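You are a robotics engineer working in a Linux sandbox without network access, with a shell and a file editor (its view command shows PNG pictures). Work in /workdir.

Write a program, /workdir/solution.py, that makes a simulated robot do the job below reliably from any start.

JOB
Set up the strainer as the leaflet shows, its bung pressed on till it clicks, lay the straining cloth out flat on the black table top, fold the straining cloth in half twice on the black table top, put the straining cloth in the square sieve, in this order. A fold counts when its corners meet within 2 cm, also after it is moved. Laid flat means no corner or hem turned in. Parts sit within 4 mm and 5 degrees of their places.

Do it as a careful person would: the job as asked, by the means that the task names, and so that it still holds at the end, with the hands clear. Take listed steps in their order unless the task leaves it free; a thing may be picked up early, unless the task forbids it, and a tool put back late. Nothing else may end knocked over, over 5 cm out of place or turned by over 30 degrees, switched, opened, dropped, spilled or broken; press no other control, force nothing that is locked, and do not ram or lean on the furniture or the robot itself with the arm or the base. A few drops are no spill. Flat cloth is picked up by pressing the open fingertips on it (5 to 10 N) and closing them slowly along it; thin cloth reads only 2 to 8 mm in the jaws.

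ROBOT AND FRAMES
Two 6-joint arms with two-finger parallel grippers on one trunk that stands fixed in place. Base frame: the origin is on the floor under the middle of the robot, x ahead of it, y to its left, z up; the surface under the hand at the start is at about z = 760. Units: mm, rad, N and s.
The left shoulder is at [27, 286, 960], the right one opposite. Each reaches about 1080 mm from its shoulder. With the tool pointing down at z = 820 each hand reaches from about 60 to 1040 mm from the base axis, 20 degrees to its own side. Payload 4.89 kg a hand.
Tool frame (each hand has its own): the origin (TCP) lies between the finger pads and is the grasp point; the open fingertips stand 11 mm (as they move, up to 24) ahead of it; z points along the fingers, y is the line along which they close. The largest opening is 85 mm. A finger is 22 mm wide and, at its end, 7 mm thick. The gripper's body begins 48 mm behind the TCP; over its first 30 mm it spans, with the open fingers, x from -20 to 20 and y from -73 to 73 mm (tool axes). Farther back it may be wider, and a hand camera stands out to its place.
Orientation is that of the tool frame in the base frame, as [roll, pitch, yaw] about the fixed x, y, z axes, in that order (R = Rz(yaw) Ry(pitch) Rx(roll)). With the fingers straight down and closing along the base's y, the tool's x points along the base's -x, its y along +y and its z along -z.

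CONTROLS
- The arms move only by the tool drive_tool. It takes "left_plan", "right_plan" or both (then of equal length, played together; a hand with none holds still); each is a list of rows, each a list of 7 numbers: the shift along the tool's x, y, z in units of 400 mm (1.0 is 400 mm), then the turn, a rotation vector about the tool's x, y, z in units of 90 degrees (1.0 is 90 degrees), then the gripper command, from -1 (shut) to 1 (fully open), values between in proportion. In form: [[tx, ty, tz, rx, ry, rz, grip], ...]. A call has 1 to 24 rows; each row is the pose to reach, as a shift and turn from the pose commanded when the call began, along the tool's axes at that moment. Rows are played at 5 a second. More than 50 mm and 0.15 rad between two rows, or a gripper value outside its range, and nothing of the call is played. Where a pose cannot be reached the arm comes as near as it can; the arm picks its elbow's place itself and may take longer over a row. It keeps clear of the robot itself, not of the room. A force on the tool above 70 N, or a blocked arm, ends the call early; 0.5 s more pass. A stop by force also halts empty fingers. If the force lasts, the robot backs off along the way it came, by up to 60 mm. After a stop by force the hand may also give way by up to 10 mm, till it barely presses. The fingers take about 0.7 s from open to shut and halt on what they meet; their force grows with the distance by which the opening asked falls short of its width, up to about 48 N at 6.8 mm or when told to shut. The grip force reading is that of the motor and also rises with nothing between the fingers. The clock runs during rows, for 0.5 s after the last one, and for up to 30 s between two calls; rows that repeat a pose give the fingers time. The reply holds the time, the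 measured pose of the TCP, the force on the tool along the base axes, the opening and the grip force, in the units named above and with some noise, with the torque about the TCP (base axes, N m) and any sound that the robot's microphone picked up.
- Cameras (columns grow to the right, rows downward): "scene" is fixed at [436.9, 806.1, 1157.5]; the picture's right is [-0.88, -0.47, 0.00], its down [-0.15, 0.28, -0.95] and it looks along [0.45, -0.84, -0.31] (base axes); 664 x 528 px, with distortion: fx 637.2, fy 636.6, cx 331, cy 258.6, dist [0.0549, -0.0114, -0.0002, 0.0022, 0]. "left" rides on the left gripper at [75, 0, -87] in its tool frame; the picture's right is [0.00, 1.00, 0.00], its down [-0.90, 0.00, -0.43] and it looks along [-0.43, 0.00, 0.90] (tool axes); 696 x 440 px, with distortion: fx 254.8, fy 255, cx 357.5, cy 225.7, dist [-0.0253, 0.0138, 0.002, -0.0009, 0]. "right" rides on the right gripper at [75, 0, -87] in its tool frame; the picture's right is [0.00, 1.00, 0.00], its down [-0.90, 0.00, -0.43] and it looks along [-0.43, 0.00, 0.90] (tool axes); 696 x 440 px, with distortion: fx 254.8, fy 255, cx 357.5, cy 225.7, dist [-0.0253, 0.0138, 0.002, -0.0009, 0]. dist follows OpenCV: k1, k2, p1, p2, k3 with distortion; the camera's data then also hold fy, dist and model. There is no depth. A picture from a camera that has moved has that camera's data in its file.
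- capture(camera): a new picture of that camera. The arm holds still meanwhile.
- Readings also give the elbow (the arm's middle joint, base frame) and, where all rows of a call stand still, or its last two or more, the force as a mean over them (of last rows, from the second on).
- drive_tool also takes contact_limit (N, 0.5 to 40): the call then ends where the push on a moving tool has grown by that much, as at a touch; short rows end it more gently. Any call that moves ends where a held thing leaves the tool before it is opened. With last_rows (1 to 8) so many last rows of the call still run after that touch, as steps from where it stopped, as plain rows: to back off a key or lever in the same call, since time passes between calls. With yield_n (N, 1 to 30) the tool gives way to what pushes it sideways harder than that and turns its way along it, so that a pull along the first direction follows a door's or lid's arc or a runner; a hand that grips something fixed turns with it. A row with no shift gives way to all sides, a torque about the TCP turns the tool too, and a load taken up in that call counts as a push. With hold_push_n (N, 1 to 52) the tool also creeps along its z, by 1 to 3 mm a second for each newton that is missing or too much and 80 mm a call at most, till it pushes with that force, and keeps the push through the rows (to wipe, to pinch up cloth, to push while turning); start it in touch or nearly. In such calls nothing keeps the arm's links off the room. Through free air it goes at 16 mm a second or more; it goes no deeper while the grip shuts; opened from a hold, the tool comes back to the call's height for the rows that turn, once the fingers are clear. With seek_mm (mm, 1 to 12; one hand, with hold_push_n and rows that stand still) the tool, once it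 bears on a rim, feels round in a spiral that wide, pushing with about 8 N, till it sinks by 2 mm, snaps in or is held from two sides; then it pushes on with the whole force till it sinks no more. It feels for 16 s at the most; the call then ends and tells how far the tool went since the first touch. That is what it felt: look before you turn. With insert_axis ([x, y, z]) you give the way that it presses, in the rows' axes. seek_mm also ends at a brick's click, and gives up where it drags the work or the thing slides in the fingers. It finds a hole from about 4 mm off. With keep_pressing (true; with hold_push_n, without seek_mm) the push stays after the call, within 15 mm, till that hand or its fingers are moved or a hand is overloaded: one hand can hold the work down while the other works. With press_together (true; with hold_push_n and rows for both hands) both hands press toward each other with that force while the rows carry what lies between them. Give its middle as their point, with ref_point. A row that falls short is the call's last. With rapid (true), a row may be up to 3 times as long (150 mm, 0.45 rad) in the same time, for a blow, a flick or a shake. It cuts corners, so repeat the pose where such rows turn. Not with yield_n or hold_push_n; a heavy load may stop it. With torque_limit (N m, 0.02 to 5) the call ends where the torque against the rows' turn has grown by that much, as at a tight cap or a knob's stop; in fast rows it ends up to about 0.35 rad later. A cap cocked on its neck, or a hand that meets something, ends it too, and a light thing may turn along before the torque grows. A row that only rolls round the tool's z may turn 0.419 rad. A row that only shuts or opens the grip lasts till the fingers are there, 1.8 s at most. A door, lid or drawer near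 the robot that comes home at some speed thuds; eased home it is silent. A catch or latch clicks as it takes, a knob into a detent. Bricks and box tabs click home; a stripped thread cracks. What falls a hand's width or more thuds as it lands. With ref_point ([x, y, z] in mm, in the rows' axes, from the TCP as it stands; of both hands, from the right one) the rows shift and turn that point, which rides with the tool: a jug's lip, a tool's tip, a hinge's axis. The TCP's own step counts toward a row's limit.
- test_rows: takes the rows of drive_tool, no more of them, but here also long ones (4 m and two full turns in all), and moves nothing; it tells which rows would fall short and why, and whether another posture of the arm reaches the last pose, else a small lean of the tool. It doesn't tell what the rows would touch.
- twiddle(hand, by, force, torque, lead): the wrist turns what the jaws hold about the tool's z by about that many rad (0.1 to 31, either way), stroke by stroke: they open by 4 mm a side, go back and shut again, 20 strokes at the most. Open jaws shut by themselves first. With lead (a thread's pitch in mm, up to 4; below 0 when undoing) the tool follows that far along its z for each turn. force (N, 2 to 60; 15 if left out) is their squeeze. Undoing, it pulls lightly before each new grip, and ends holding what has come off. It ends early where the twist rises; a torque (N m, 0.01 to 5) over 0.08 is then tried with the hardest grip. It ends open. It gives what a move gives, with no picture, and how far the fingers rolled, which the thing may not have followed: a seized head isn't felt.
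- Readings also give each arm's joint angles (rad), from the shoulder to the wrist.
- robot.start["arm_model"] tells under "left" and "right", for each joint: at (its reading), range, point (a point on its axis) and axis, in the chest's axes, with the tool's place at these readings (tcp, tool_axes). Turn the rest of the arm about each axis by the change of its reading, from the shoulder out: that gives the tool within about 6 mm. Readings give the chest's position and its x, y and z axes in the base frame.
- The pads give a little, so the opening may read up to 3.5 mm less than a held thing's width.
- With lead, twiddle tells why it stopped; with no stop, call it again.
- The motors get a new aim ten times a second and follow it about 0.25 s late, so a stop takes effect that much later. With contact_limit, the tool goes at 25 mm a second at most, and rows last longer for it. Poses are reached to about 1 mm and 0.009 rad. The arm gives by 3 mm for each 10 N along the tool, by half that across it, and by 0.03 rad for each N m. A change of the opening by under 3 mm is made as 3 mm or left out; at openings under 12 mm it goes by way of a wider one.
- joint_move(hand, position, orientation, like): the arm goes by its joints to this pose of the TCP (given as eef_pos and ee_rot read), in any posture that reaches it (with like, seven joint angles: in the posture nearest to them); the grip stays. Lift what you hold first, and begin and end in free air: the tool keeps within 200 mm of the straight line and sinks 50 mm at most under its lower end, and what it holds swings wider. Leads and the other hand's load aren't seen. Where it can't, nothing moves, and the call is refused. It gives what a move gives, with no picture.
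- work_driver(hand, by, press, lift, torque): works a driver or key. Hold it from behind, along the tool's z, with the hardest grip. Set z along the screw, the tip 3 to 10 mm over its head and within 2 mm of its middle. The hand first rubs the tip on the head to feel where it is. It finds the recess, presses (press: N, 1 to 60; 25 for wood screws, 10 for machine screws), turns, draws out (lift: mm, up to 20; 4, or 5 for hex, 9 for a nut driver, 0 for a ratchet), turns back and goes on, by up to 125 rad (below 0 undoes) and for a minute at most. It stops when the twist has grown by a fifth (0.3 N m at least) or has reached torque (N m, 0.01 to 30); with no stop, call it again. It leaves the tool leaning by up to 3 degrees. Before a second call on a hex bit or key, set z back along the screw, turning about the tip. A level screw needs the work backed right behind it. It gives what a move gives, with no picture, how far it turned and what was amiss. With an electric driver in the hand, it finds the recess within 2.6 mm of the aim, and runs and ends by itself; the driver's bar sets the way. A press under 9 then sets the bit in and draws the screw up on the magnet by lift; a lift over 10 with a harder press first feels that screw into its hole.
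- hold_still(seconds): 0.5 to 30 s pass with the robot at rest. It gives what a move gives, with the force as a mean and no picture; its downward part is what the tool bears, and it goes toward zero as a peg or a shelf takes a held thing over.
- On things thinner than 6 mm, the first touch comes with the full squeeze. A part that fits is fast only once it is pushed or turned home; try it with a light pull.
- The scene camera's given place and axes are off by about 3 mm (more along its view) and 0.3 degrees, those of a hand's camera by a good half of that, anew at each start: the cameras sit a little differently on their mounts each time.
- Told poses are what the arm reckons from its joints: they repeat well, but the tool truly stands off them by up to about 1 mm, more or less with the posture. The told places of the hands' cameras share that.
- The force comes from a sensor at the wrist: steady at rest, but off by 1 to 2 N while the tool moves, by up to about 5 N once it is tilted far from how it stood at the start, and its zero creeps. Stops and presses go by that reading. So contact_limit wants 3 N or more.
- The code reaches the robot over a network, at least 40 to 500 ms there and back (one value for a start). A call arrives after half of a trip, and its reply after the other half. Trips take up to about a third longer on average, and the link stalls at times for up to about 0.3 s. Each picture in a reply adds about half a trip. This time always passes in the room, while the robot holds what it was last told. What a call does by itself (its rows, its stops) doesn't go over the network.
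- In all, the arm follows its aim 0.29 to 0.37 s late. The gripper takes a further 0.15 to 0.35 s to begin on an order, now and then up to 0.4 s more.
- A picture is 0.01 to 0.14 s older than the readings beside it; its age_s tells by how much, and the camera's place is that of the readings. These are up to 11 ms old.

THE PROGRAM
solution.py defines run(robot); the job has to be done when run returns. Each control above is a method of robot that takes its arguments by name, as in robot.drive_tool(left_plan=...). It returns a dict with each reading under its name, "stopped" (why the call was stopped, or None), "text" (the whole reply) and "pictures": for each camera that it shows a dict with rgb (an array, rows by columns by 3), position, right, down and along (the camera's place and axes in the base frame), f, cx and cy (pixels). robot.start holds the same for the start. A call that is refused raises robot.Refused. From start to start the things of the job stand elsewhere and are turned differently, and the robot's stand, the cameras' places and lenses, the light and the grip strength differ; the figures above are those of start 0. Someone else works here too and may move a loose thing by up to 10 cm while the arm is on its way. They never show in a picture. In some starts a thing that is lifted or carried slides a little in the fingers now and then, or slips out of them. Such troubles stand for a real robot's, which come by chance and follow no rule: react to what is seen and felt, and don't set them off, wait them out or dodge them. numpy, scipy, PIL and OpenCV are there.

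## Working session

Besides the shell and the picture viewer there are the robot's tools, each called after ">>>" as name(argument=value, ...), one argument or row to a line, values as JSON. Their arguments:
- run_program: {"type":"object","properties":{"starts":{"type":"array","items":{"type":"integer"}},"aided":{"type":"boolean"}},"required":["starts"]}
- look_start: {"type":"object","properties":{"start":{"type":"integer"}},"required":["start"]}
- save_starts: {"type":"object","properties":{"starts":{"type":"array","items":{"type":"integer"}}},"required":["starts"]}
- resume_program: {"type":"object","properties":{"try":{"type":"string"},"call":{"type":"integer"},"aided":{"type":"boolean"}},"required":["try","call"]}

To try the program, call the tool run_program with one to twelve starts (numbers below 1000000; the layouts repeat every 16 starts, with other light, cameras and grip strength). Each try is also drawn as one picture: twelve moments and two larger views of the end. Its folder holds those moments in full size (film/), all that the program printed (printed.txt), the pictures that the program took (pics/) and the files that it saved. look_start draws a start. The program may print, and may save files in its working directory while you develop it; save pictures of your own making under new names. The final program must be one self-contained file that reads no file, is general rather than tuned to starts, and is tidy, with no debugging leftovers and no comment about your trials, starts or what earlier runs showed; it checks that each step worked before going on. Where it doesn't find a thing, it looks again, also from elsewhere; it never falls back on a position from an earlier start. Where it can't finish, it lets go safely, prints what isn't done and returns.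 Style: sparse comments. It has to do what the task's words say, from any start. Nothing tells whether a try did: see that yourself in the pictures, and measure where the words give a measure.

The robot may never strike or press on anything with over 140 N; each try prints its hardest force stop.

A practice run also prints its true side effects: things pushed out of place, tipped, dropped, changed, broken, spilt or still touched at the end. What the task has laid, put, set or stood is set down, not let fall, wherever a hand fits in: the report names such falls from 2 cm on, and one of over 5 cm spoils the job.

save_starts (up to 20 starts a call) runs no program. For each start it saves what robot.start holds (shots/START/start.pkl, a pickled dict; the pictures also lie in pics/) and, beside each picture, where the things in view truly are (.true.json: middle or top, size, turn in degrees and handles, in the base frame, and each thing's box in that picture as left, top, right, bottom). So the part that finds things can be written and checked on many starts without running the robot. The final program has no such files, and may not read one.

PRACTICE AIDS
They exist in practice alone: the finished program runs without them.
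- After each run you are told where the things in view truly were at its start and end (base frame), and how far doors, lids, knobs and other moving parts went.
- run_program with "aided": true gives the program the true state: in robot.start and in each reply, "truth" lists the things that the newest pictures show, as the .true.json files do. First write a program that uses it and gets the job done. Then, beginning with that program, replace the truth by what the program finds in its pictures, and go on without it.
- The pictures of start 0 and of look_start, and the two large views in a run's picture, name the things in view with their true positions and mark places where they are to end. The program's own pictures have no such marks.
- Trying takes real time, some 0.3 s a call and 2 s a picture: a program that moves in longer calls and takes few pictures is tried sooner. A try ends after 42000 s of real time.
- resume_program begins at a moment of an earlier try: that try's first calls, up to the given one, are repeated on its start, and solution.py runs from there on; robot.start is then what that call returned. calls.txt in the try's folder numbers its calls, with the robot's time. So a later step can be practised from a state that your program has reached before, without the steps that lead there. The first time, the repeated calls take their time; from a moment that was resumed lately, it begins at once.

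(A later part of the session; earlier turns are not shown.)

```bash
cd /workdir; cat dev/m22.py
```

```text
CLOTH_ROUNDS = 40
T0, LIMIT = time.time(), 72 * 60
class Cut(BaseException): pass

PATHS = {"A": [(-115, 125), (-75, 98), (-45, 45), (-5, 18), (59, 7)],
         "B": [(-115, 125), (-70, 98), (-25, 58), (40, 36), (61, 7)],
         "C": [(-115, 128), (-70, 112), (-35, 92), (40, 66), (65, 7)]}

def stages_of(kind, slant):
    slants = [0, 0, 0, 0, 0.25, 0.45, 0.45] if not slant else [0, 0.7, 0.7, 0.7, 0.7, 0.6, 0.45]
    lower = [0, 4, 4, 3, 0, 0, 0] if slant else [0] * 7
    return [(a, h - d, s) for (a, h), s, d in zip([(-180, 205), (-180, 135)] + PATHS[kind], slants, lower)]

def trials(self, corners):
    arms, k = self.arms, self.crease_side(corners)
    inward = np.cross(UP, at(unit(corners[k] - corners[k - 1]), 0))
    self.grip_fold(at((corners[k - 1] + corners[k]) / 2, TABLE), inward)
    self.near_sieve = True
    hanging = down(heading_of(arms.rot("left"))) @ turn([0, -SKEW, 0])
    arms.move("left", on_tips(arms.tip("left") + inward * 85 + UP * 165, hanging), hanging, step=12.0)
    rng = np.random.default_rng(START)
    variants = list(itertools.product("ABC", (0, 1), (0, 1), (0, 1)))
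    _S["cloth"] = False
    for n, i in enumerate(rng.permutation(len(variants))):
        if time.time() - T0 > LIMIT and n > 1: break
        kind, fast, flip, slant = variants[i]
        way, path = self.way_into_sieve(bearing(-inward) + SKEW + np.pi * flip, hanging, stages_of(kind, slant))
        if _S["wayscore"] < -32:
            log("skip", variants[i], _S["wayscore"]); continue
        arms.move_all({"left": [(at(arms.pos("left"), path[0][0][2]),), path[0]]}, 22.0)
        arms.rest(1.0)
        self.check_hold(["left"])
        H = peek(self, "over")
        rows = arms.rows({"left": path[1:]}, 10.0)["left"]
        if fast:
            a, b = (len(arms.rows({"left": path[1:j]}, 10.0)["left"]) for j in (5, 6))
            if kind == "A": a, b = b - 2, len(rows) - 1
            rows = rows[:a] + rows[a:b][::-1][::3][::-1] + rows[b:]
            rows = arms.rows({"left": rows}, 48.0, 0.145)["left"]
        cut = max(len(rows) - 24, 0)
        if cut: arms.play({"left": rows[:cut]})
        arms.play({"left": rows[cut:]})
        self.check_hold(["left"])
        _S["tag"] = "held"; v = arms.look("left")
        K = peek(self, "laid")
        F = np.array([way, np.cross(UP, way), UP]).T
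        if K is not None and H is not None:
            log("TRIAL", n, kind, fast, flip, slant, "gap", int(max(norm(p - q) for p in K for q in K)), "w", arms.width("left"), "way", round(bearing(way), 2),
                ((K - self.sieve_floor()) @ F).round().astype(int).tolist(), ((H - H.mean(0)) @ F).round().astype(int).tolist())
        self.crease = way
        if time.time() - T0 > LIMIT and n > 0 or n == len(variants) - 1: break
        arms.move("left", on_tips(self.sieve_floor() - way * 10 + UP * 165, path[0][1]), path[0][1], step=14.0)
    self.withdraw()
    o = self.outline_in_sieve()
    K = peek(self)
    log("JUDGED", o and self.is_folded(o), "gap", int(max(norm(p - q) for p in K for q in K)))
    raise Cut()
Job.put_in_sieve = trials

_step = Job.cloth_step
def _step2(job):
    if time.time() - T0 > LIMIT - (5 if job.folded else 14) * 60: raise Cut()
    return _step(job)
Job.cloth_step = _step2
```

```bash
cd /workdir; for s in 128 129 132 135 139 141 143; do echo "== $s"; grep -E "TRIAL|JUDGED" runs/127_start$s/log.txt | sed -E 's/, /,/g' | cut -c1-210; done
```

```text
== 128
[367 803s p90] TRIAL 0 B 0 0 0 gap 4 w 2.3 way 1.59 [[-71,61,3],[-73,59,6],[-73,60,5],[-72,61,4]] [[7,7,0],[-6,-9,0],[-4,1,0],[4,2,0]]
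[375 821s p93] TRIAL 1 A 1 1 0 gap 9 w 2.3 way -1.55 [[-77,-53,13],[-73,-57,6],[-73,-57,7],[-71,-59,8]] [[-10,-4,-2],[11,6,3],[5,-2,0],[-6,0,0]]
[383 839s p96] TRIAL 2 B 0 1 0 gap 6 w 2.3 way -1.55 [[-72,-61,12],[-71,-62,6],[-70,-64,7],[-69,-65,8]] [[-9,-4,0],[8,5,0],[9,0,-1],[-9,-2,0]]
[391 857s p99] TRIAL 3 A 0 0 1 gap 24 w 2.3 way 1.59 [[-69,44,2],[-73,62,5],[-73,64,4],[-70,68,3]] [[11,4,0],[-10,-6,0],[-12,0,-1],[11,2,0]]
[399 875s p102] TRIAL 4 B 1 0 0 gap 26 w 2.3 way 1.59 [[-69,43,2],[-73,61,4],[-70,67,3],[-68,69,3]] [[18,-7,-1],[-16,-6,1],[-8,7,0],[7,6,-1]]
[407 892s p105] TRIAL 5 B 1 1 0 gap 26 w 2.3 way -1.55 [[-74,-42,21],[-71,-58,5],[-70,-63,6],[-70,-65,8]] [[-16,5,-2],[17,7,1],[7,-8,1],[-8,-4,-1]]
[415 910s p108] TRIAL 6 B 0 0 1 gap 26 w 2.0 way 1.59 [[-68,42,2],[-72,59,5],[-72,65,4],[-68,68,3]] [[19,3,1],[-9,-9,0],[-15,2,0],[6,4,0]]
[421 920s p110] JUDGED True gap 26
== 129
[359 727s p88] TRIAL 0 B 0 1 1 gap 5 w 2.3 way 0.68 [[-75,-80,4],[-74,-81,5],[-78,-79,6],[-74,-76,7]] [[2,0,1],[0,1,-1],[-1,-3,-3],[-2,3,2]]
[368 747s p91] TRIAL 1 B 1 0 0 gap 9 w 2.3 way 0.68 [[-78,71,4],[-78,72,3],[-80,67,2],[-76,62,1]] [[-2,3,2],[0,5,0],[-1,2,-3],[3,-11,2]]
[376 764s p94] TRIAL 2 C 0 0 1 gap 7 w 2.3 way 0.68 [[-74,75,4],[-72,76,3],[-73,74,2],[-70,69,1]] [[-2,5,2],[1,6,1],[0,1,-3],[2,-11,-1]]
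[384 780s p97] TRIAL 3 B 1 0 1 gap 13 w 2.3 way 0.68 [[-73,82,4],[-71,81,4],[-72,83,2],[-73,69,1]] [[-2,4,2],[-1,4,2],[0,2,-2],[3,-11,-2]]
[393 801s p100] TRIAL 4 A 0 1 0 gap 11 w 2.3 way 0.68 [[-74,-81,5],[-73,-86,6],[-76,-85,7],[-76,-75,9]] [[4,1,1],[0,-6,2],[0,-5,-1],[-5,10,-1]]
[402 822s p103] TRIAL 5 B 0 0 1 gap 16 w 2.3 way 0.68 [[-80,72,4],[-79,70,3],[-79,71,2],[-80,56,1]] [[-2,4,3],[0,5,1],[0,3,-2],[3,-12,-1]]
[409 834s p105] JUDGED False gap 83
== 132
[374 728s p94] TRIAL 0 C 1 1 1 gap 34 w 2.3 way -0.13 [[-46,-94,7],[-66,-66,4],[-65,-77,3],[-59,-81,6]] [[7,-12,6],[6,8,-7],[1,1,0],[-14,3,1]]
[383 750s p97] TRIAL 1 C 0 0 0 gap 28 w 2.3 way -0.13 [[-71,80,3],[-80,53,3],[-72,66,6],[-59,73,2]] [[3,19,6],[-12,-16,-8],[-6,-6,-2],[14,3,4]]
[391 766s p100] TRIAL 2 B 1 0 1 gap 19 w 2.3 way -0.13 [[-73,80,4],[-83,63,6],[-80,65,6],[-75,66,3]] [[-4,17,6],[-8,-11,-7],[-2,-4,-1],[14,-2,3]]
[399 782s p103] TRIAL 3 C 1 0 0 gap 18 w 2.3 way -0.13 [[-65,85,4],[-74,69,6],[-70,70,5],[-62,72,2]] [[-5,18,7],[-7,-8,-7],[-2,-4,-1],[14,-6,0]]
[407 799s p106] TRIAL 4 A 0 0 1 gap 24 w 2.3 way -0.13 [[-72,85,4],[-85,64,6],[-81,66,5],[-78,65,3]] [[-5,18,7],[-9,-8,-7],[-1,-4,-1],[14,-6,0]]
[416 820s p109] TRIAL 5 B 0 1 0 gap 20 w 2.3 way -0.13 [[-62,-89,5],[-75,-74,3],[-74,-77,3],[-71,-77,6]] [[7,-14,8],[7,10,-7],[-1,2,-1],[-13,2,1]]
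[424 836s p112] TRIAL 6 A 1 1 0 gap 20 w 2.3 way -0.13 [[-66,-90,5],[-79,-74,3],[-77,-77,3],[-73,-78,7]] [[2,-14,7],[8,13,-8],[2,3,-2],[-12,-1,3]]
[432 852s p115] TRIAL 7 B 1 1 0 gap 23 w 2.3 way -0.13 [[-62,-91,5],[-77,-74,3],[-75,-79,3],[-71,-79,6]] [[2,-13,6],[11,11,-8],[1,2,-1],[-13,-1,3]]
[440 868s p118] TRIAL 8 A 1 1 1 gap 26 w 2.3 way -0.13 [[-66,-90,5],[-81,-68,3],[-78,-73,3],[-71,-77,6]] [[4,-14,6],[11,11,-8],[-1,3,-2],[-14,0,4]]
[449 888s p121] TRIAL 9 A 1 0 0 gap 18 w 2.3 way -0.13 [[-75,85,5],[-83,72,5],[-79,77,5],[-69,81,2]] [[0,16,6],[-14,-12,-8],[0,-3,-2],[15,-1,4]]
[455 898s p123] JUDGED False gap 18
== 135
[312 621s p80] TRIAL 0 C 0 0 0 gap 20 w 3.3 way 0.16 [[-51,70,1],[-49,74,6],[-63,60,7],[-57,62,2]] [[9,5,1],[-11,7,9],[-7,-11,-7],[9,-1,-2]]
[320 637s p83] TRIAL 1 B 1 0 0 gap 19 w 3.7 way 0.16 [[-60,72,1],[-55,73,7],[-70,60,9],[-67,62,2]] [[14,10,2],[-16,2,10],[-6,-8,-8],[8,-4,-4]]
[328 654s p86] TRIAL 2 A 0 0 1 gap 17 w 3.7 way 0.16 [[-63,73,2],[-57,73,7],[-71,62,10],[-69,62,4]] [[16,10,1],[-17,1,9],[-8,-8,-7],[9,-3,-4]]
[336 671s p89] TRIAL 3 B 1 1 0 gap 19 w 3.0 way -2.98 [[-67,-70,6],[-54,-74,2],[-70,-64,2],[-70,-63,5]] [[-12,-8,2],[13,-3,9],[7,7,-6],[-9,4,-4]]
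[344 687s p92] TRIAL 4 A 1 0 0 gap 15 w 3.7 way 0.16 [[-64,69,2],[-60,70,7],[-71,60,7],[-70,59,3]] [[14,9,2],[-13,2,8],[-7,-8,-6],[7,-3,-4]]
[352 705s p95] TRIAL 5 B 0 1 0 gap 18 w 3.0 way -2.98 [[-67,-68,6],[-53,-72,2],[-68,-64,2],[-69,-62,5]] [[-10,-7,2],[12,-2,8],[6,6,-5],[-9,4,-4]]
[360 721s p98] TRIAL 6 C 1 0 1 gap 16 w 3.3 way 0.16 [[-52,73,1],[-48,73,8],[-61,65,6],[-60,64,2]] [[12,8,2],[-12,1,8],[-7,-7,-6],[7,-2,-4]]
[368 738s p101] TRIAL 7 C 1 1 0 gap 20 w 3.0 way -2.98 [[-61,-68,6],[-44,-72,2],[-62,-63,2],[-62,-62,5]] [[-12,-7,2],[12,-1,8],[7,5,-6],[-7,3,-4]]
[377 758s p104] TRIAL 8 A 1 1 1 gap 17 w 3.0 way 0.16 [[-67,-69,7],[-57,-69,2],[-71,-62,2],[-71,-59,6]] [[-11,-11,2],[15,4,6],[6,6,-6],[-9,1,-3]]
[385 775s p107] TRIAL 9 B 0 1 1 gap 17 w 3.0 way 0.16 [[-66,-67,6],[-56,-69,2],[-70,-61,2],[-70,-59,5]] [[-10,-10,2],[13,2,8],[6,6,-6],[-9,2,-4]]
[394 796s p110] TRIAL 10 C 0 0 1 gap 14 w 3.3 way 0.16 [[-54,72,1],[-51,70,7],[-64,64,6],[-61,64,2]] [[12,8,3],[-11,-1,7],[-7,-6,-6],[6,-1,-3]]
[402 813s p113] TRIAL 11 B 0 0 1 gap 15 w 3.3 way 0.16 [[-59,73,1],[-54,71,7],[-68,64,7],[-67,64,2]] [[12,6,2],[-11,-1,7],[-8,-5,-5],[6,-1,-3]]
[411 834s p116] TRIAL 12 C 0 1 1 gap 17 w 3.0 way 0.16 [[-58,-73,7],[-53,-60,1],[-67,-59,2],[-65,-62,6]] [[-12,-11,3],[13,2,7],[6,7,-6],[-8,2,-4]]
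[417 844s p118] JUDGED False gap 17
== 139
[423 955s p109] TRIAL 0 A 1 0 1 gap 16 w 2.3 way 0.34 [[-66,83,2],[-52,77,8],[-65,71,3],[-63,75,3]] [[14,11,-5],[-16,5,14],[-8,-3,-3],[10,-13,-6]]
[431 974s p112] TRIAL 1 B 1 0 1 gap 21 w 2.3 way 0.34 [[-67,86,2],[-46,81,8],[-61,76,3],[-56,83,3]] [[8,4,-11],[-11,2,13],[-4,-2,-2],[6,-5,-1]]
[439 992s p115] TRIAL 2 B 1 1 1 gap 27 w 2.3 way -2.8 [[-72,-83,2],[-45,-80,1],[-59,-76,4],[-58,-82,4]] [[-7,-5,-12],[11,-1,13],[4,4,-2],[-8,2,1]]
[447 1011s p118] TRIAL 3 B 0 1 1 gap 27 w 2.3 way -2.8 [[-73,-83,2],[-46,-78,1],[-59,-76,3],[-57,-84,4]] [[-8,-3,-12],[13,-2,14],[3,4,-2],[-8,1,0]]
[454 1025s p120] JUDGED False gap 71
== 141
[351 704s p92] TRIAL 0 A 1 0 1 gap 15 w 2.8 way -0.3 [[-67,63,3],[-65,64,17],[-68,65,4],[-69,59,3]] [[15,2,1],[-22,1,5],[-9,1,-2],[16,-5,-3]]
[360 725s p95] TRIAL 1 B 0 1 0 gap 11 w 2.4 way -0.3 [[-67,-69,6],[-59,-68,1],[-63,-68,4],[-69,-65,5]] [[-12,-4,0],[19,2,4],[3,-2,-2],[-10,4,-4]]
[368 743s p98] TRIAL 2 C 1 0 1 gap 13 w 2.8 way 1.27 [[-56,72,3],[-55,67,15],[-57,69,3],[-60,66,3]] [[18,8,2],[-21,-7,3],[-10,-1,-1],[13,0,-3]]
[376 761s p101] TRIAL 3 A 0 0 0 gap 12 w 2.8 way -0.3 [[-65,73,3],[-66,71,15],[-67,71,3],[-69,68,3]] [[10,5,0],[-19,2,4],[-4,-1,-2],[13,-6,-4]]
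[385 781s p104] TRIAL 4 C 1 1 1 gap 12 w 2.8 way -0.3 [[-62,-70,5],[-55,-71,1],[-58,-69,5],[-65,-65,4]] [[-10,-5,1],[17,0,4],[5,1,-2],[-12,4,-4]]
[393 798s p107] TRIAL 5 B 1 1 0 gap 9 w 2.4 way -0.3 [[-67,-69,6],[-60,-67,1],[-65,-66,4],[-69,-65,5]] [[-14,-6,1],[17,5,4],[4,1,-1],[-7,0,-4]]
[401 814s p110] TRIAL 6 C 1 1 0 gap 11 w 2.4 way -0.3 [[-63,-72,6],[-54,-70,1],[-60,-68,4],[-64,-68,5]] [[-13,-6,1],[16,6,3],[4,1,-1],[-7,0,-3]]
[409 830s p113] TRIAL 7 A 1 1 0 gap 10 w 2.4 way -0.3 [[-69,-71,8],[-63,-67,1],[-66,-67,4],[-70,-68,7]] [[-14,-6,1],[16,6,3],[3,1,-1],[-6,-1,-3]]
[418 851s p116] TRIAL 8 A 1 0 0 gap 11 w 2.4 way -0.3 [[-68,69,2],[-69,72,13],[-70,74,3],[-72,70,3]] [[16,4,2],[-18,-4,2],[-5,1,-1],[8,-1,-2]]
[426 868s p119] TRIAL 9 C 0 0 0 gap 12 w 2.4 way -0.3 [[-58,72,2],[-61,70,14],[-62,71,4],[-62,73,3]] [[14,0,0],[-17,-3,3],[-4,0,-1],[7,3,-2]]
[432 879s p121] JUDGED True gap 12
== 143
[288 608s p75] TRIAL 0 A 1 0 1 gap 10 w 2.8 way -0.09 [[-69,69,2],[-66,75,10],[-71,72,4],[-71,74,3]] [[12,-8,2],[-11,8,3],[-4,-1,-2],[3,2,-3]]
[296 625s p78] TRIAL 1 C 1 1 1 gap 13 w 3.2 way -1.66 [[-64,-68,3],[-54,-77,1],[-60,-72,2],[-66,-71,2]] [[-23,13,3],[11,-10,4],[8,-1,-2],[4,-2,-5]]
[304 642s p81] TRIAL 2 A 0 1 1 gap 6 w 3.2 way -1.66 [[-70,-74,5],[-65,-76,1],[-66,-76,2],[-71,-75,3]] [[-23,7,4],[11,-7,3],[8,1,-3],[4,-1,-5]]
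[312 660s p84] TRIAL 3 B 1 0 0 gap 8 w 2.8 way -0.09 [[-67,73,2],[-69,74,7],[-73,70,4],[-74,69,3]] [[22,-6,5],[-11,8,3],[-6,-1,-4],[-4,-1,-4]]
[320 677s p87] TRIAL 4 A 0 0 0 gap 6 w 2.8 way -0.09 [[-72,72,2],[-72,74,7],[-75,71,4],[-76,70,3]] [[20,-6,4],[-10,8,4],[-7,0,-2],[-3,-2,-4]]
[328 693s p90] TRIAL 5 B 1 0 1 gap 6 w 2.8 way -0.09 [[-68,74,2],[-68,74,7],[-72,70,4],[-72,71,3]] [[20,-6,4],[-10,7,3],[-6,0,-3],[-4,-1,-5]]
[336 711s p93] TRIAL 6 C 1 1 0 gap 12 w 2.8 way -1.66 [[-65,-70,3],[-55,-74,1],[-62,-68,2],[-66,-70,2]] [[-22,9,4],[11,-9,3],[8,0,-3],[3,0,-4]]
[344 728s p96] TRIAL 7 C 1 0 1 gap 7 w 2.8 way -0.09 [[-57,74,2],[-60,74,7],[-63,71,4],[-62,73,3]] [[22,-4,5],[-12,6,3],[-7,0,-3],[-4,-2,-4]]
[352 745s p99] TRIAL 8 A 1 1 0 gap 9 w 2.8 way -1.66 [[-71,-74,4],[-64,-76,1],[-66,-74,2],[-73,-75,2]] [[-20,4,4],[11,-5,3],[6,1,-2],[3,0,-4]]
[358 754s p101] JUDGED True gap 9
```

```bash
cd /workdir; dev/lg3 127 128 129 130 132 135 136 137 139 140 141 142 143 | cut -c1-170 | grep -v "^$" | head -170
```

```text
=== 128
hem pair 
225 p61 >> left hand out of reach,approached as far as the arm can: row 8 (row 8: joint 3 at its end (1 is at the shoulder); short by 20.0 mm and 0.0 rad)
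225 p61 the cloth: the left hand can't get there
pair 
244 p63 >> left hand out of reach,approached as far as the arm can: row 8 (row 8: joint 3 at its end (1 is at the shoulder); short by 17.0 mm and 0.0 rad)
244 p63 the cloth: the left hand can't get there
hem pair 
299 p71 ACT fold
313 p73 STATE fold1 ([(1.7,[437,199,10]),(2.0,[438,-76,10])],[[575,219,5],[576,-93,7],[579,-95,9],[578,219,6]],'gap',314)
317 p74 half [580. -98.] [581. 223.] [421. 221.] [0. 1. 2. 1.] [-1. 0. 0.] 320.6 159.9
327 p77 STATE shut ([(2.0,[550,-72,23]),(2.0,[441,-73,27])],[[574,217,5],[578,-80,39],[578,-83,43],[578,217,6]],'gap',302)
334 p80 STATE off ([(18.0,[553,225,101]),(18.0,[406,197,100])],[[574,223,1],[579,219,2],[572,226,2],[577,223,2]],'gap',9)
342 p84 box [5.5 8.6] [ 9.7 4.2 8.4 -11.3] [2. 5.3 5.9 2.6] 5.3 0.0
342 p84 ACT transfer
357 p87 STATE fold grip True 2.0 ([(2.3,[501,123,10]),(44.4,[438,-460,250])],[[569,251,1],[574,248,2],[567,254,2],[572,251,2]],'gap',9)
421 p110 box [7.5 4.7] [ 6.8 -4.9 0.9 -12.5] [2.4 4.5 5.9 2.4] 11.4 0.0
421 p110 JUDGED True gap 26
=== 129
bulge pair pair pair pair smooth smooth 
291 p69 ACT fold
305 p71 STATE fold1 ([(2.0,[454,242,11]),(2.0,[502,-28,10])],[[641,-24,4],[640,-21,7],[589,287,11],[588,287,9]],'gap',315)
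309 p72 half [647. -24.] [593. 293.] [433. 261.] [5. 1. 2. 5.] [1. 1. 0.] 321.5 162.8
319 p75 STATE shut ([(2.0,[614,-4,22]),(2.0,[504,-25,28])],[[644,-13,34],[637,-17,38],[590,284,11],[589,285,8]],'gap',307)
326 p78 STATE off ([(18.0,[563,290,100]),(18.0,[422,238,99])],[[587,287,5],[578,290,3],[587,289,4],[586,289,2]],'gap',9)
334 p82 box [8. 5.8] [8.2 5.1 6.8 1.4] [1.3 5.3 4.6 1.6] 5.9 0.0
334 p82 ACT transfer
349 p85 STATE fold grip True 2.0 ([(2.3,[526,168,10]),(44.5,[439,-459,250])],[[577,313,5],[570,313,3],[579,311,4],[579,312,2]],'gap',9)
409 p105 box [-7.3 10.5] [ 1.3 -23.2 8.5 -19.1] [ 0.7 2.4 1.4 15.3] 12.0 0.0
409 p105 JUDGED False gap 83
=== 130
hem pair hem bulge bulge pair pair pair pair sweep pair 
=== 132
pair 
203 p58 the cloth: the fingers didn't get hold of the cloth
hem pair bulge pair 
279 p71 >> stopped in row 1 (left hand): the held thing left the tool; the commanded pose is now the measured one
284 p71 the cloth: the fingers didn't get hold of the cloth
smooth 
306 p75 ACT fold
320 p77 STATE fold1 ([(2.0,[473,221,10]),(1.7,[474,-51,10])],[[613,-74,4],[615,-70,4],[611,244,10],[615,239,1]],'gap',318)
324 p78 half [617. -79.] [618. 249.] [455. 244.] [6. 3. 4. 1.] [-0. -6. 0.] 327.7 162.7
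334 p81 STATE shut ([(2.0,[584,-53,22]),(1.7,[478,-49,28])],[[614,-64,34],[612,-63,38],[610,242,10],[614,237,1]],'gap',306)
341 p84 STATE off ([(18.0,[587,251,98]),(18.0,[445,220,100])],[[617,238,5],[615,242,5],[614,242,4],[617,236,1]],'gap',7)
349 p88 box [7.1 8.6] [7.9 6.7 8.1 1.2] [2.8 3.5 5.1 2.7] 3.7 0.0
349 p88 ACT transfer
364 p91 STATE fold grip True 2.0 ([(2.3,[530,136,9]),(44.1,[439,-460,248])],[[616,265,5],[613,268,5],[612,268,4],[615,262,1]],'gap',7)
455 p123 box [ 5.7 13.7] [-0.3 9.8 3.1 4.2] [1. 2.6 7.8 2.5] 7.7 0.0
455 p123 JUDGED False gap 18
=== 135
pair smooth smooth 
245 p61 ACT fold
259 p63 STATE fold1 ([(2.2,[320,153,10]),(1.5,[413,-104,10])],[[445,218,4],[551,-78,1],[552,-82,1],[448,213,3]],'gap',318)
263 p64 half [557. -83.] [450. 223.] [299. 166.] [6. 7. 1. 1.] [ 2. -8. 0.] 324.8 161.7
273 p67 STATE shut ([(1.9,[518,-67,22]),(1.5,[416,-100,26])],[[445,216,4],[550,-75,30],[550,-78,37],[448,211,3]],'gap',313)
280 p70 STATE off ([(18.1,[420,217,99]),(18.1,[294,140,101])],[[446,217,3],[453,213,8],[439,222,6],[449,212,3]],'gap',16)
288 p74 box [10.6 7. ] [ 9.9 9.1 8.4 -1. ] [ 3.5 4.5 11.5 3. ] 9.2 0.0
288 p74 ACT transfer
303 p77 STATE fold grip True 1.9 ([(3.3,[400,96,10]),(44.0,[441,-460,249])],[[442,232,3],[448,228,7],[434,238,6],[444,228,3]],'gap',17)
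417 p118 box [16.5 6.6] [-13.5 -0.7 6. 10.8] [2.2 7.3 1.7 8.6] 10.8 0.0
417 p118 JUDGED False gap 17
=== 136
pair pair 
174 p48 the cloth: the cloth isn't in the fingers
hem pair pair smooth smooth pair smooth pair pair pair bulge pair 
=== 137
pair pair pair smooth 
278 p72 ACT fold
292 p74 STATE fold1 ([(2.5,[420,174,10]),(2.1,[419,-100,10])],[[500,-145,3],[558,-124,4],[563,185,1],[557,164,4]],'gap',335)
296 p75 half [ 557. -120. ] [564. 187.] [408. 194.] [1. 4. 2. 1.] [-5. 3. 0.] 306.6 155.8
306 p78 STATE shut ([(1.5,[527,-94,22]),(2.1,[423,-97,27])],[[505,-146,3],[561,-111,39],[562,184,1],[556,164,4]],'gap',334)
312 p80 half [ 558. -118. ] [564. 187.] [408. 194.] [1. 1. 2. 1.] [-8. 1. 0.] 304.8 155.6
322 p83 STATE shut ([(1.5,[528,-92,23]),(2.1,[427,-94,28])],[[504,-146,3],[567,-107,37],[562,184,1],[556,164,4]],'gap',335)
328 p85 half [ 562. -119. ] [564. 187.] [409. 194.] [2. 3. 2. 0.] [-8. -3. 0.] 306.2 155.6
338 p88 STATE shut ([(1.5,[532,-93,22]),(2.1,[431,-91,27])],[[505,-145,3],[566,-106,34],[562,184,1],[556,164,4]],'gap',333)
345 p91 STATE off ([(17.7,[534,190,101]),(18.4,[397,160,101])],[[541,102,4],[561,186,2],[561,186,1],[555,164,1]],'gap',86)
353 p95 box [23. 14.2] [13. -1.7 7. -0.9] [1.9 0.7 4.7 1.5] 24.3 165.6
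pair pair hem 
=== 139
hem pair 
268 p77 the cloth: the fingers didn't get hold of the cloth
bulge pair 
305 p82 the cloth: the fingers didn't get hold of the cloth
pair pair 
356 p90 ACT fold
370 p92 STATE fold1 ([(1.6,[390,167,10]),(2.1,[438,-103,10])],[[525,214,1],[578,-95,1],[582,-100,5],[526,212,2]],'gap',319)
374 p93 half [ 584. -100. ] [526. 215.] [370. 187.] [2. 3. 2. 1.] [ 1. -0. 0.] 320.3 159.2
384 p96 STATE shut ([(2.1,[550,-80,22]),(2.1,[442,-99,27])],[[527,211,1],[579,-95,26],[581,-92,43],[527,209,2]],'gap',311)
391 p99 STATE off ([(17.9,[497,213,100]),(17.9,[359,157,100])],[[523,219,1],[523,211,7],[517,220,1],[524,218,2]],'gap',12)
399 p103 box [6.9 5.9] [6.4 4. 2.4 1.8] [2.6 3.9 2.7 0.6] 2.6 0.0
399 p103 ACT transfer
414 p106 STATE fold grip True 2.1 ([(2.3,[469,95,11]),(43.9,[439,-460,249])],[[519,236,1],[518,227,7],[512,237,1],[519,234,2]],'gap',13)
454 p120 box [-13. 16.7] [ 8.7 -32.8 -7.9 -78.8] [2.2 0.9 3.6 4.1] 34.1 1137.5
454 p120 JUDGED False gap 71
=== 140
hem 
243 p71 the cloth: the fingers didn't get hold of the cloth
hem pair pair pair 
318 p82 >> stopped in row 1 (left hand): the held thing left the tool; the commanded pose is now the measured one
323 p82 the cloth: the fingers didn't get hold of the cloth
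pair 
350 p87 ACT fold
364 p89 STATE fold1 ([(2.3,[445,232,10]),(2.1,[492,-35,10])],[[611,-51,2],[633,-35,3],[582,274,6],[581,262,1]],'gap',326)
368 p90 half [635. -33.] [586. 280.] [426. 254.] [2. 3. 1. 2.] [-2. -1. 0.] 316.8 161.6
378 p93 STATE shut ([(2.1,[599,-13,22]),(2.1,[497,-31,27])],[[637,-27,37],[634,-21,42],[579,274,6],[577,262,1]],'gap',308)
385 p96 STATE off ([(18.1,[555,278,100]),(17.6,[421,231,100])],[[584,280,3],[581,281,2],[569,277,2],[571,268,0]],'gap',17)
393 p100 box [19.7 6.8] [ 9. 2.2 11.3 5. ] [2.8 3.5 3. 7.1] 8.4 0.0
pair hem 
=== 141
hem pair pair smooth 
284 p73 ACT fold
298 p75 STATE fold1 ([(1.5,[420,173,10]),(1.5,[420,-99,10])],[[561,195,4],[561,-121,1],[559,-119,7],[559,191,4]],'gap',316)
302 p76 half [ 565. -122. ] [564. 199.] [404. 196.] [3. 3. 1. 0.] [ 2. -1. 0.] 320.4 160.2
312 p79 STATE shut ([(2.0,[534,-96,23]),(1.5,[424,-96,27])],[[560,193,4],[549,-118,22],[559,-110,44],[558,189,4]],'gap',311)
319 p82 STATE off ([(18.1,[536,200,100]),(18.1,[388,170,100])],[[560,198,2],[558,192,17],[558,200,2],[560,197,3]],'gap',17)
327 p86 box [9. 6.5] [8.6 5.1 9.8 1.4] [2.3 3.4 9.5 2.3] 7.0 0.0
327 p86 ACT transfer
342 p89 STATE fold grip True 2.0 ([(2.8,[481,92,10]),(44.4,[441,-461,247])],[[558,216,2],[556,211,17],[556,218,3],[558,214,3]],'gap',15)
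432 p121 box [2.9 5.7] [-0.8 4.3 2.2 1.2] [1.8 3.8 4.3 2. ] 3.3 0.0
432 p121 JUDGED True gap 12
=== 142
pair pair smooth pair smooth smooth pair smooth smooth pair 
405 p88 the cloth: the cloth isn't in the fingers
bulge pair pair 
468 p96 >> stopped in row 2 (right hand): the held thing left the tool; the commanded pose is now the measured one
468 p96 the cloth: stopped in row 2 (right hand): the held thing left the tool; the commanded pose is now the measured one
483 p96 >> left hand out of reach,approached as far as the arm can: row 16 (row 16: joint 3 at its end (1 is at the shoulder); short by 21.0 mm and 0.0 rad)
483 p96 while setting the cloth down: the left hand can't get there
bulge 
=== 143
hem bulge pair pair 
221 p56 ACT fold
235 p58 STATE fold1 ([(1.6,[382,221,8]),(2.1,[516,-12,9])],[[488,307,1],[647,43,1],[648,42,2],[495,312,5]],'gap',310)
239 p59 half [649. 41.] [496. 313.] [354. 235.] [2. 2. 2. 1.] [-1. -0. 0.] 312.7 161.5
249 p62 STATE shut ([(2.1,[610,47,22]),(2.1,[518,-6,27])],[[488,306,1],[646,47,28],[643,50,43],[495,311,5]],'gap',305)
256 p65 STATE off ([(17.9,[472,302,99]),(17.9,[355,204,98])],[[487,308,1],[499,307,10],[491,311,3],[494,313,2]],'gap',15)
264 p69 box [8.3 2.6] [7.3 1.3 7.9 1. ] [2.9 3.6 6.4 1.2] 4.7 0.0
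264 p69 ACT transfer
279 p72 STATE fold grip True 2.1 ([(2.8,[476,178,9]),(43.9,[439,-459,248])],[[479,323,1],[489,322,10],[482,326,3],[485,328,2]],'gap',13)
358 p101 box [4.1 4.8] [ 2.5 1.4 -1.5 4. ] [4.2 2.3 1.5 3.9] 4.6 0.0
358 p101 JUDGED True gap 9
```

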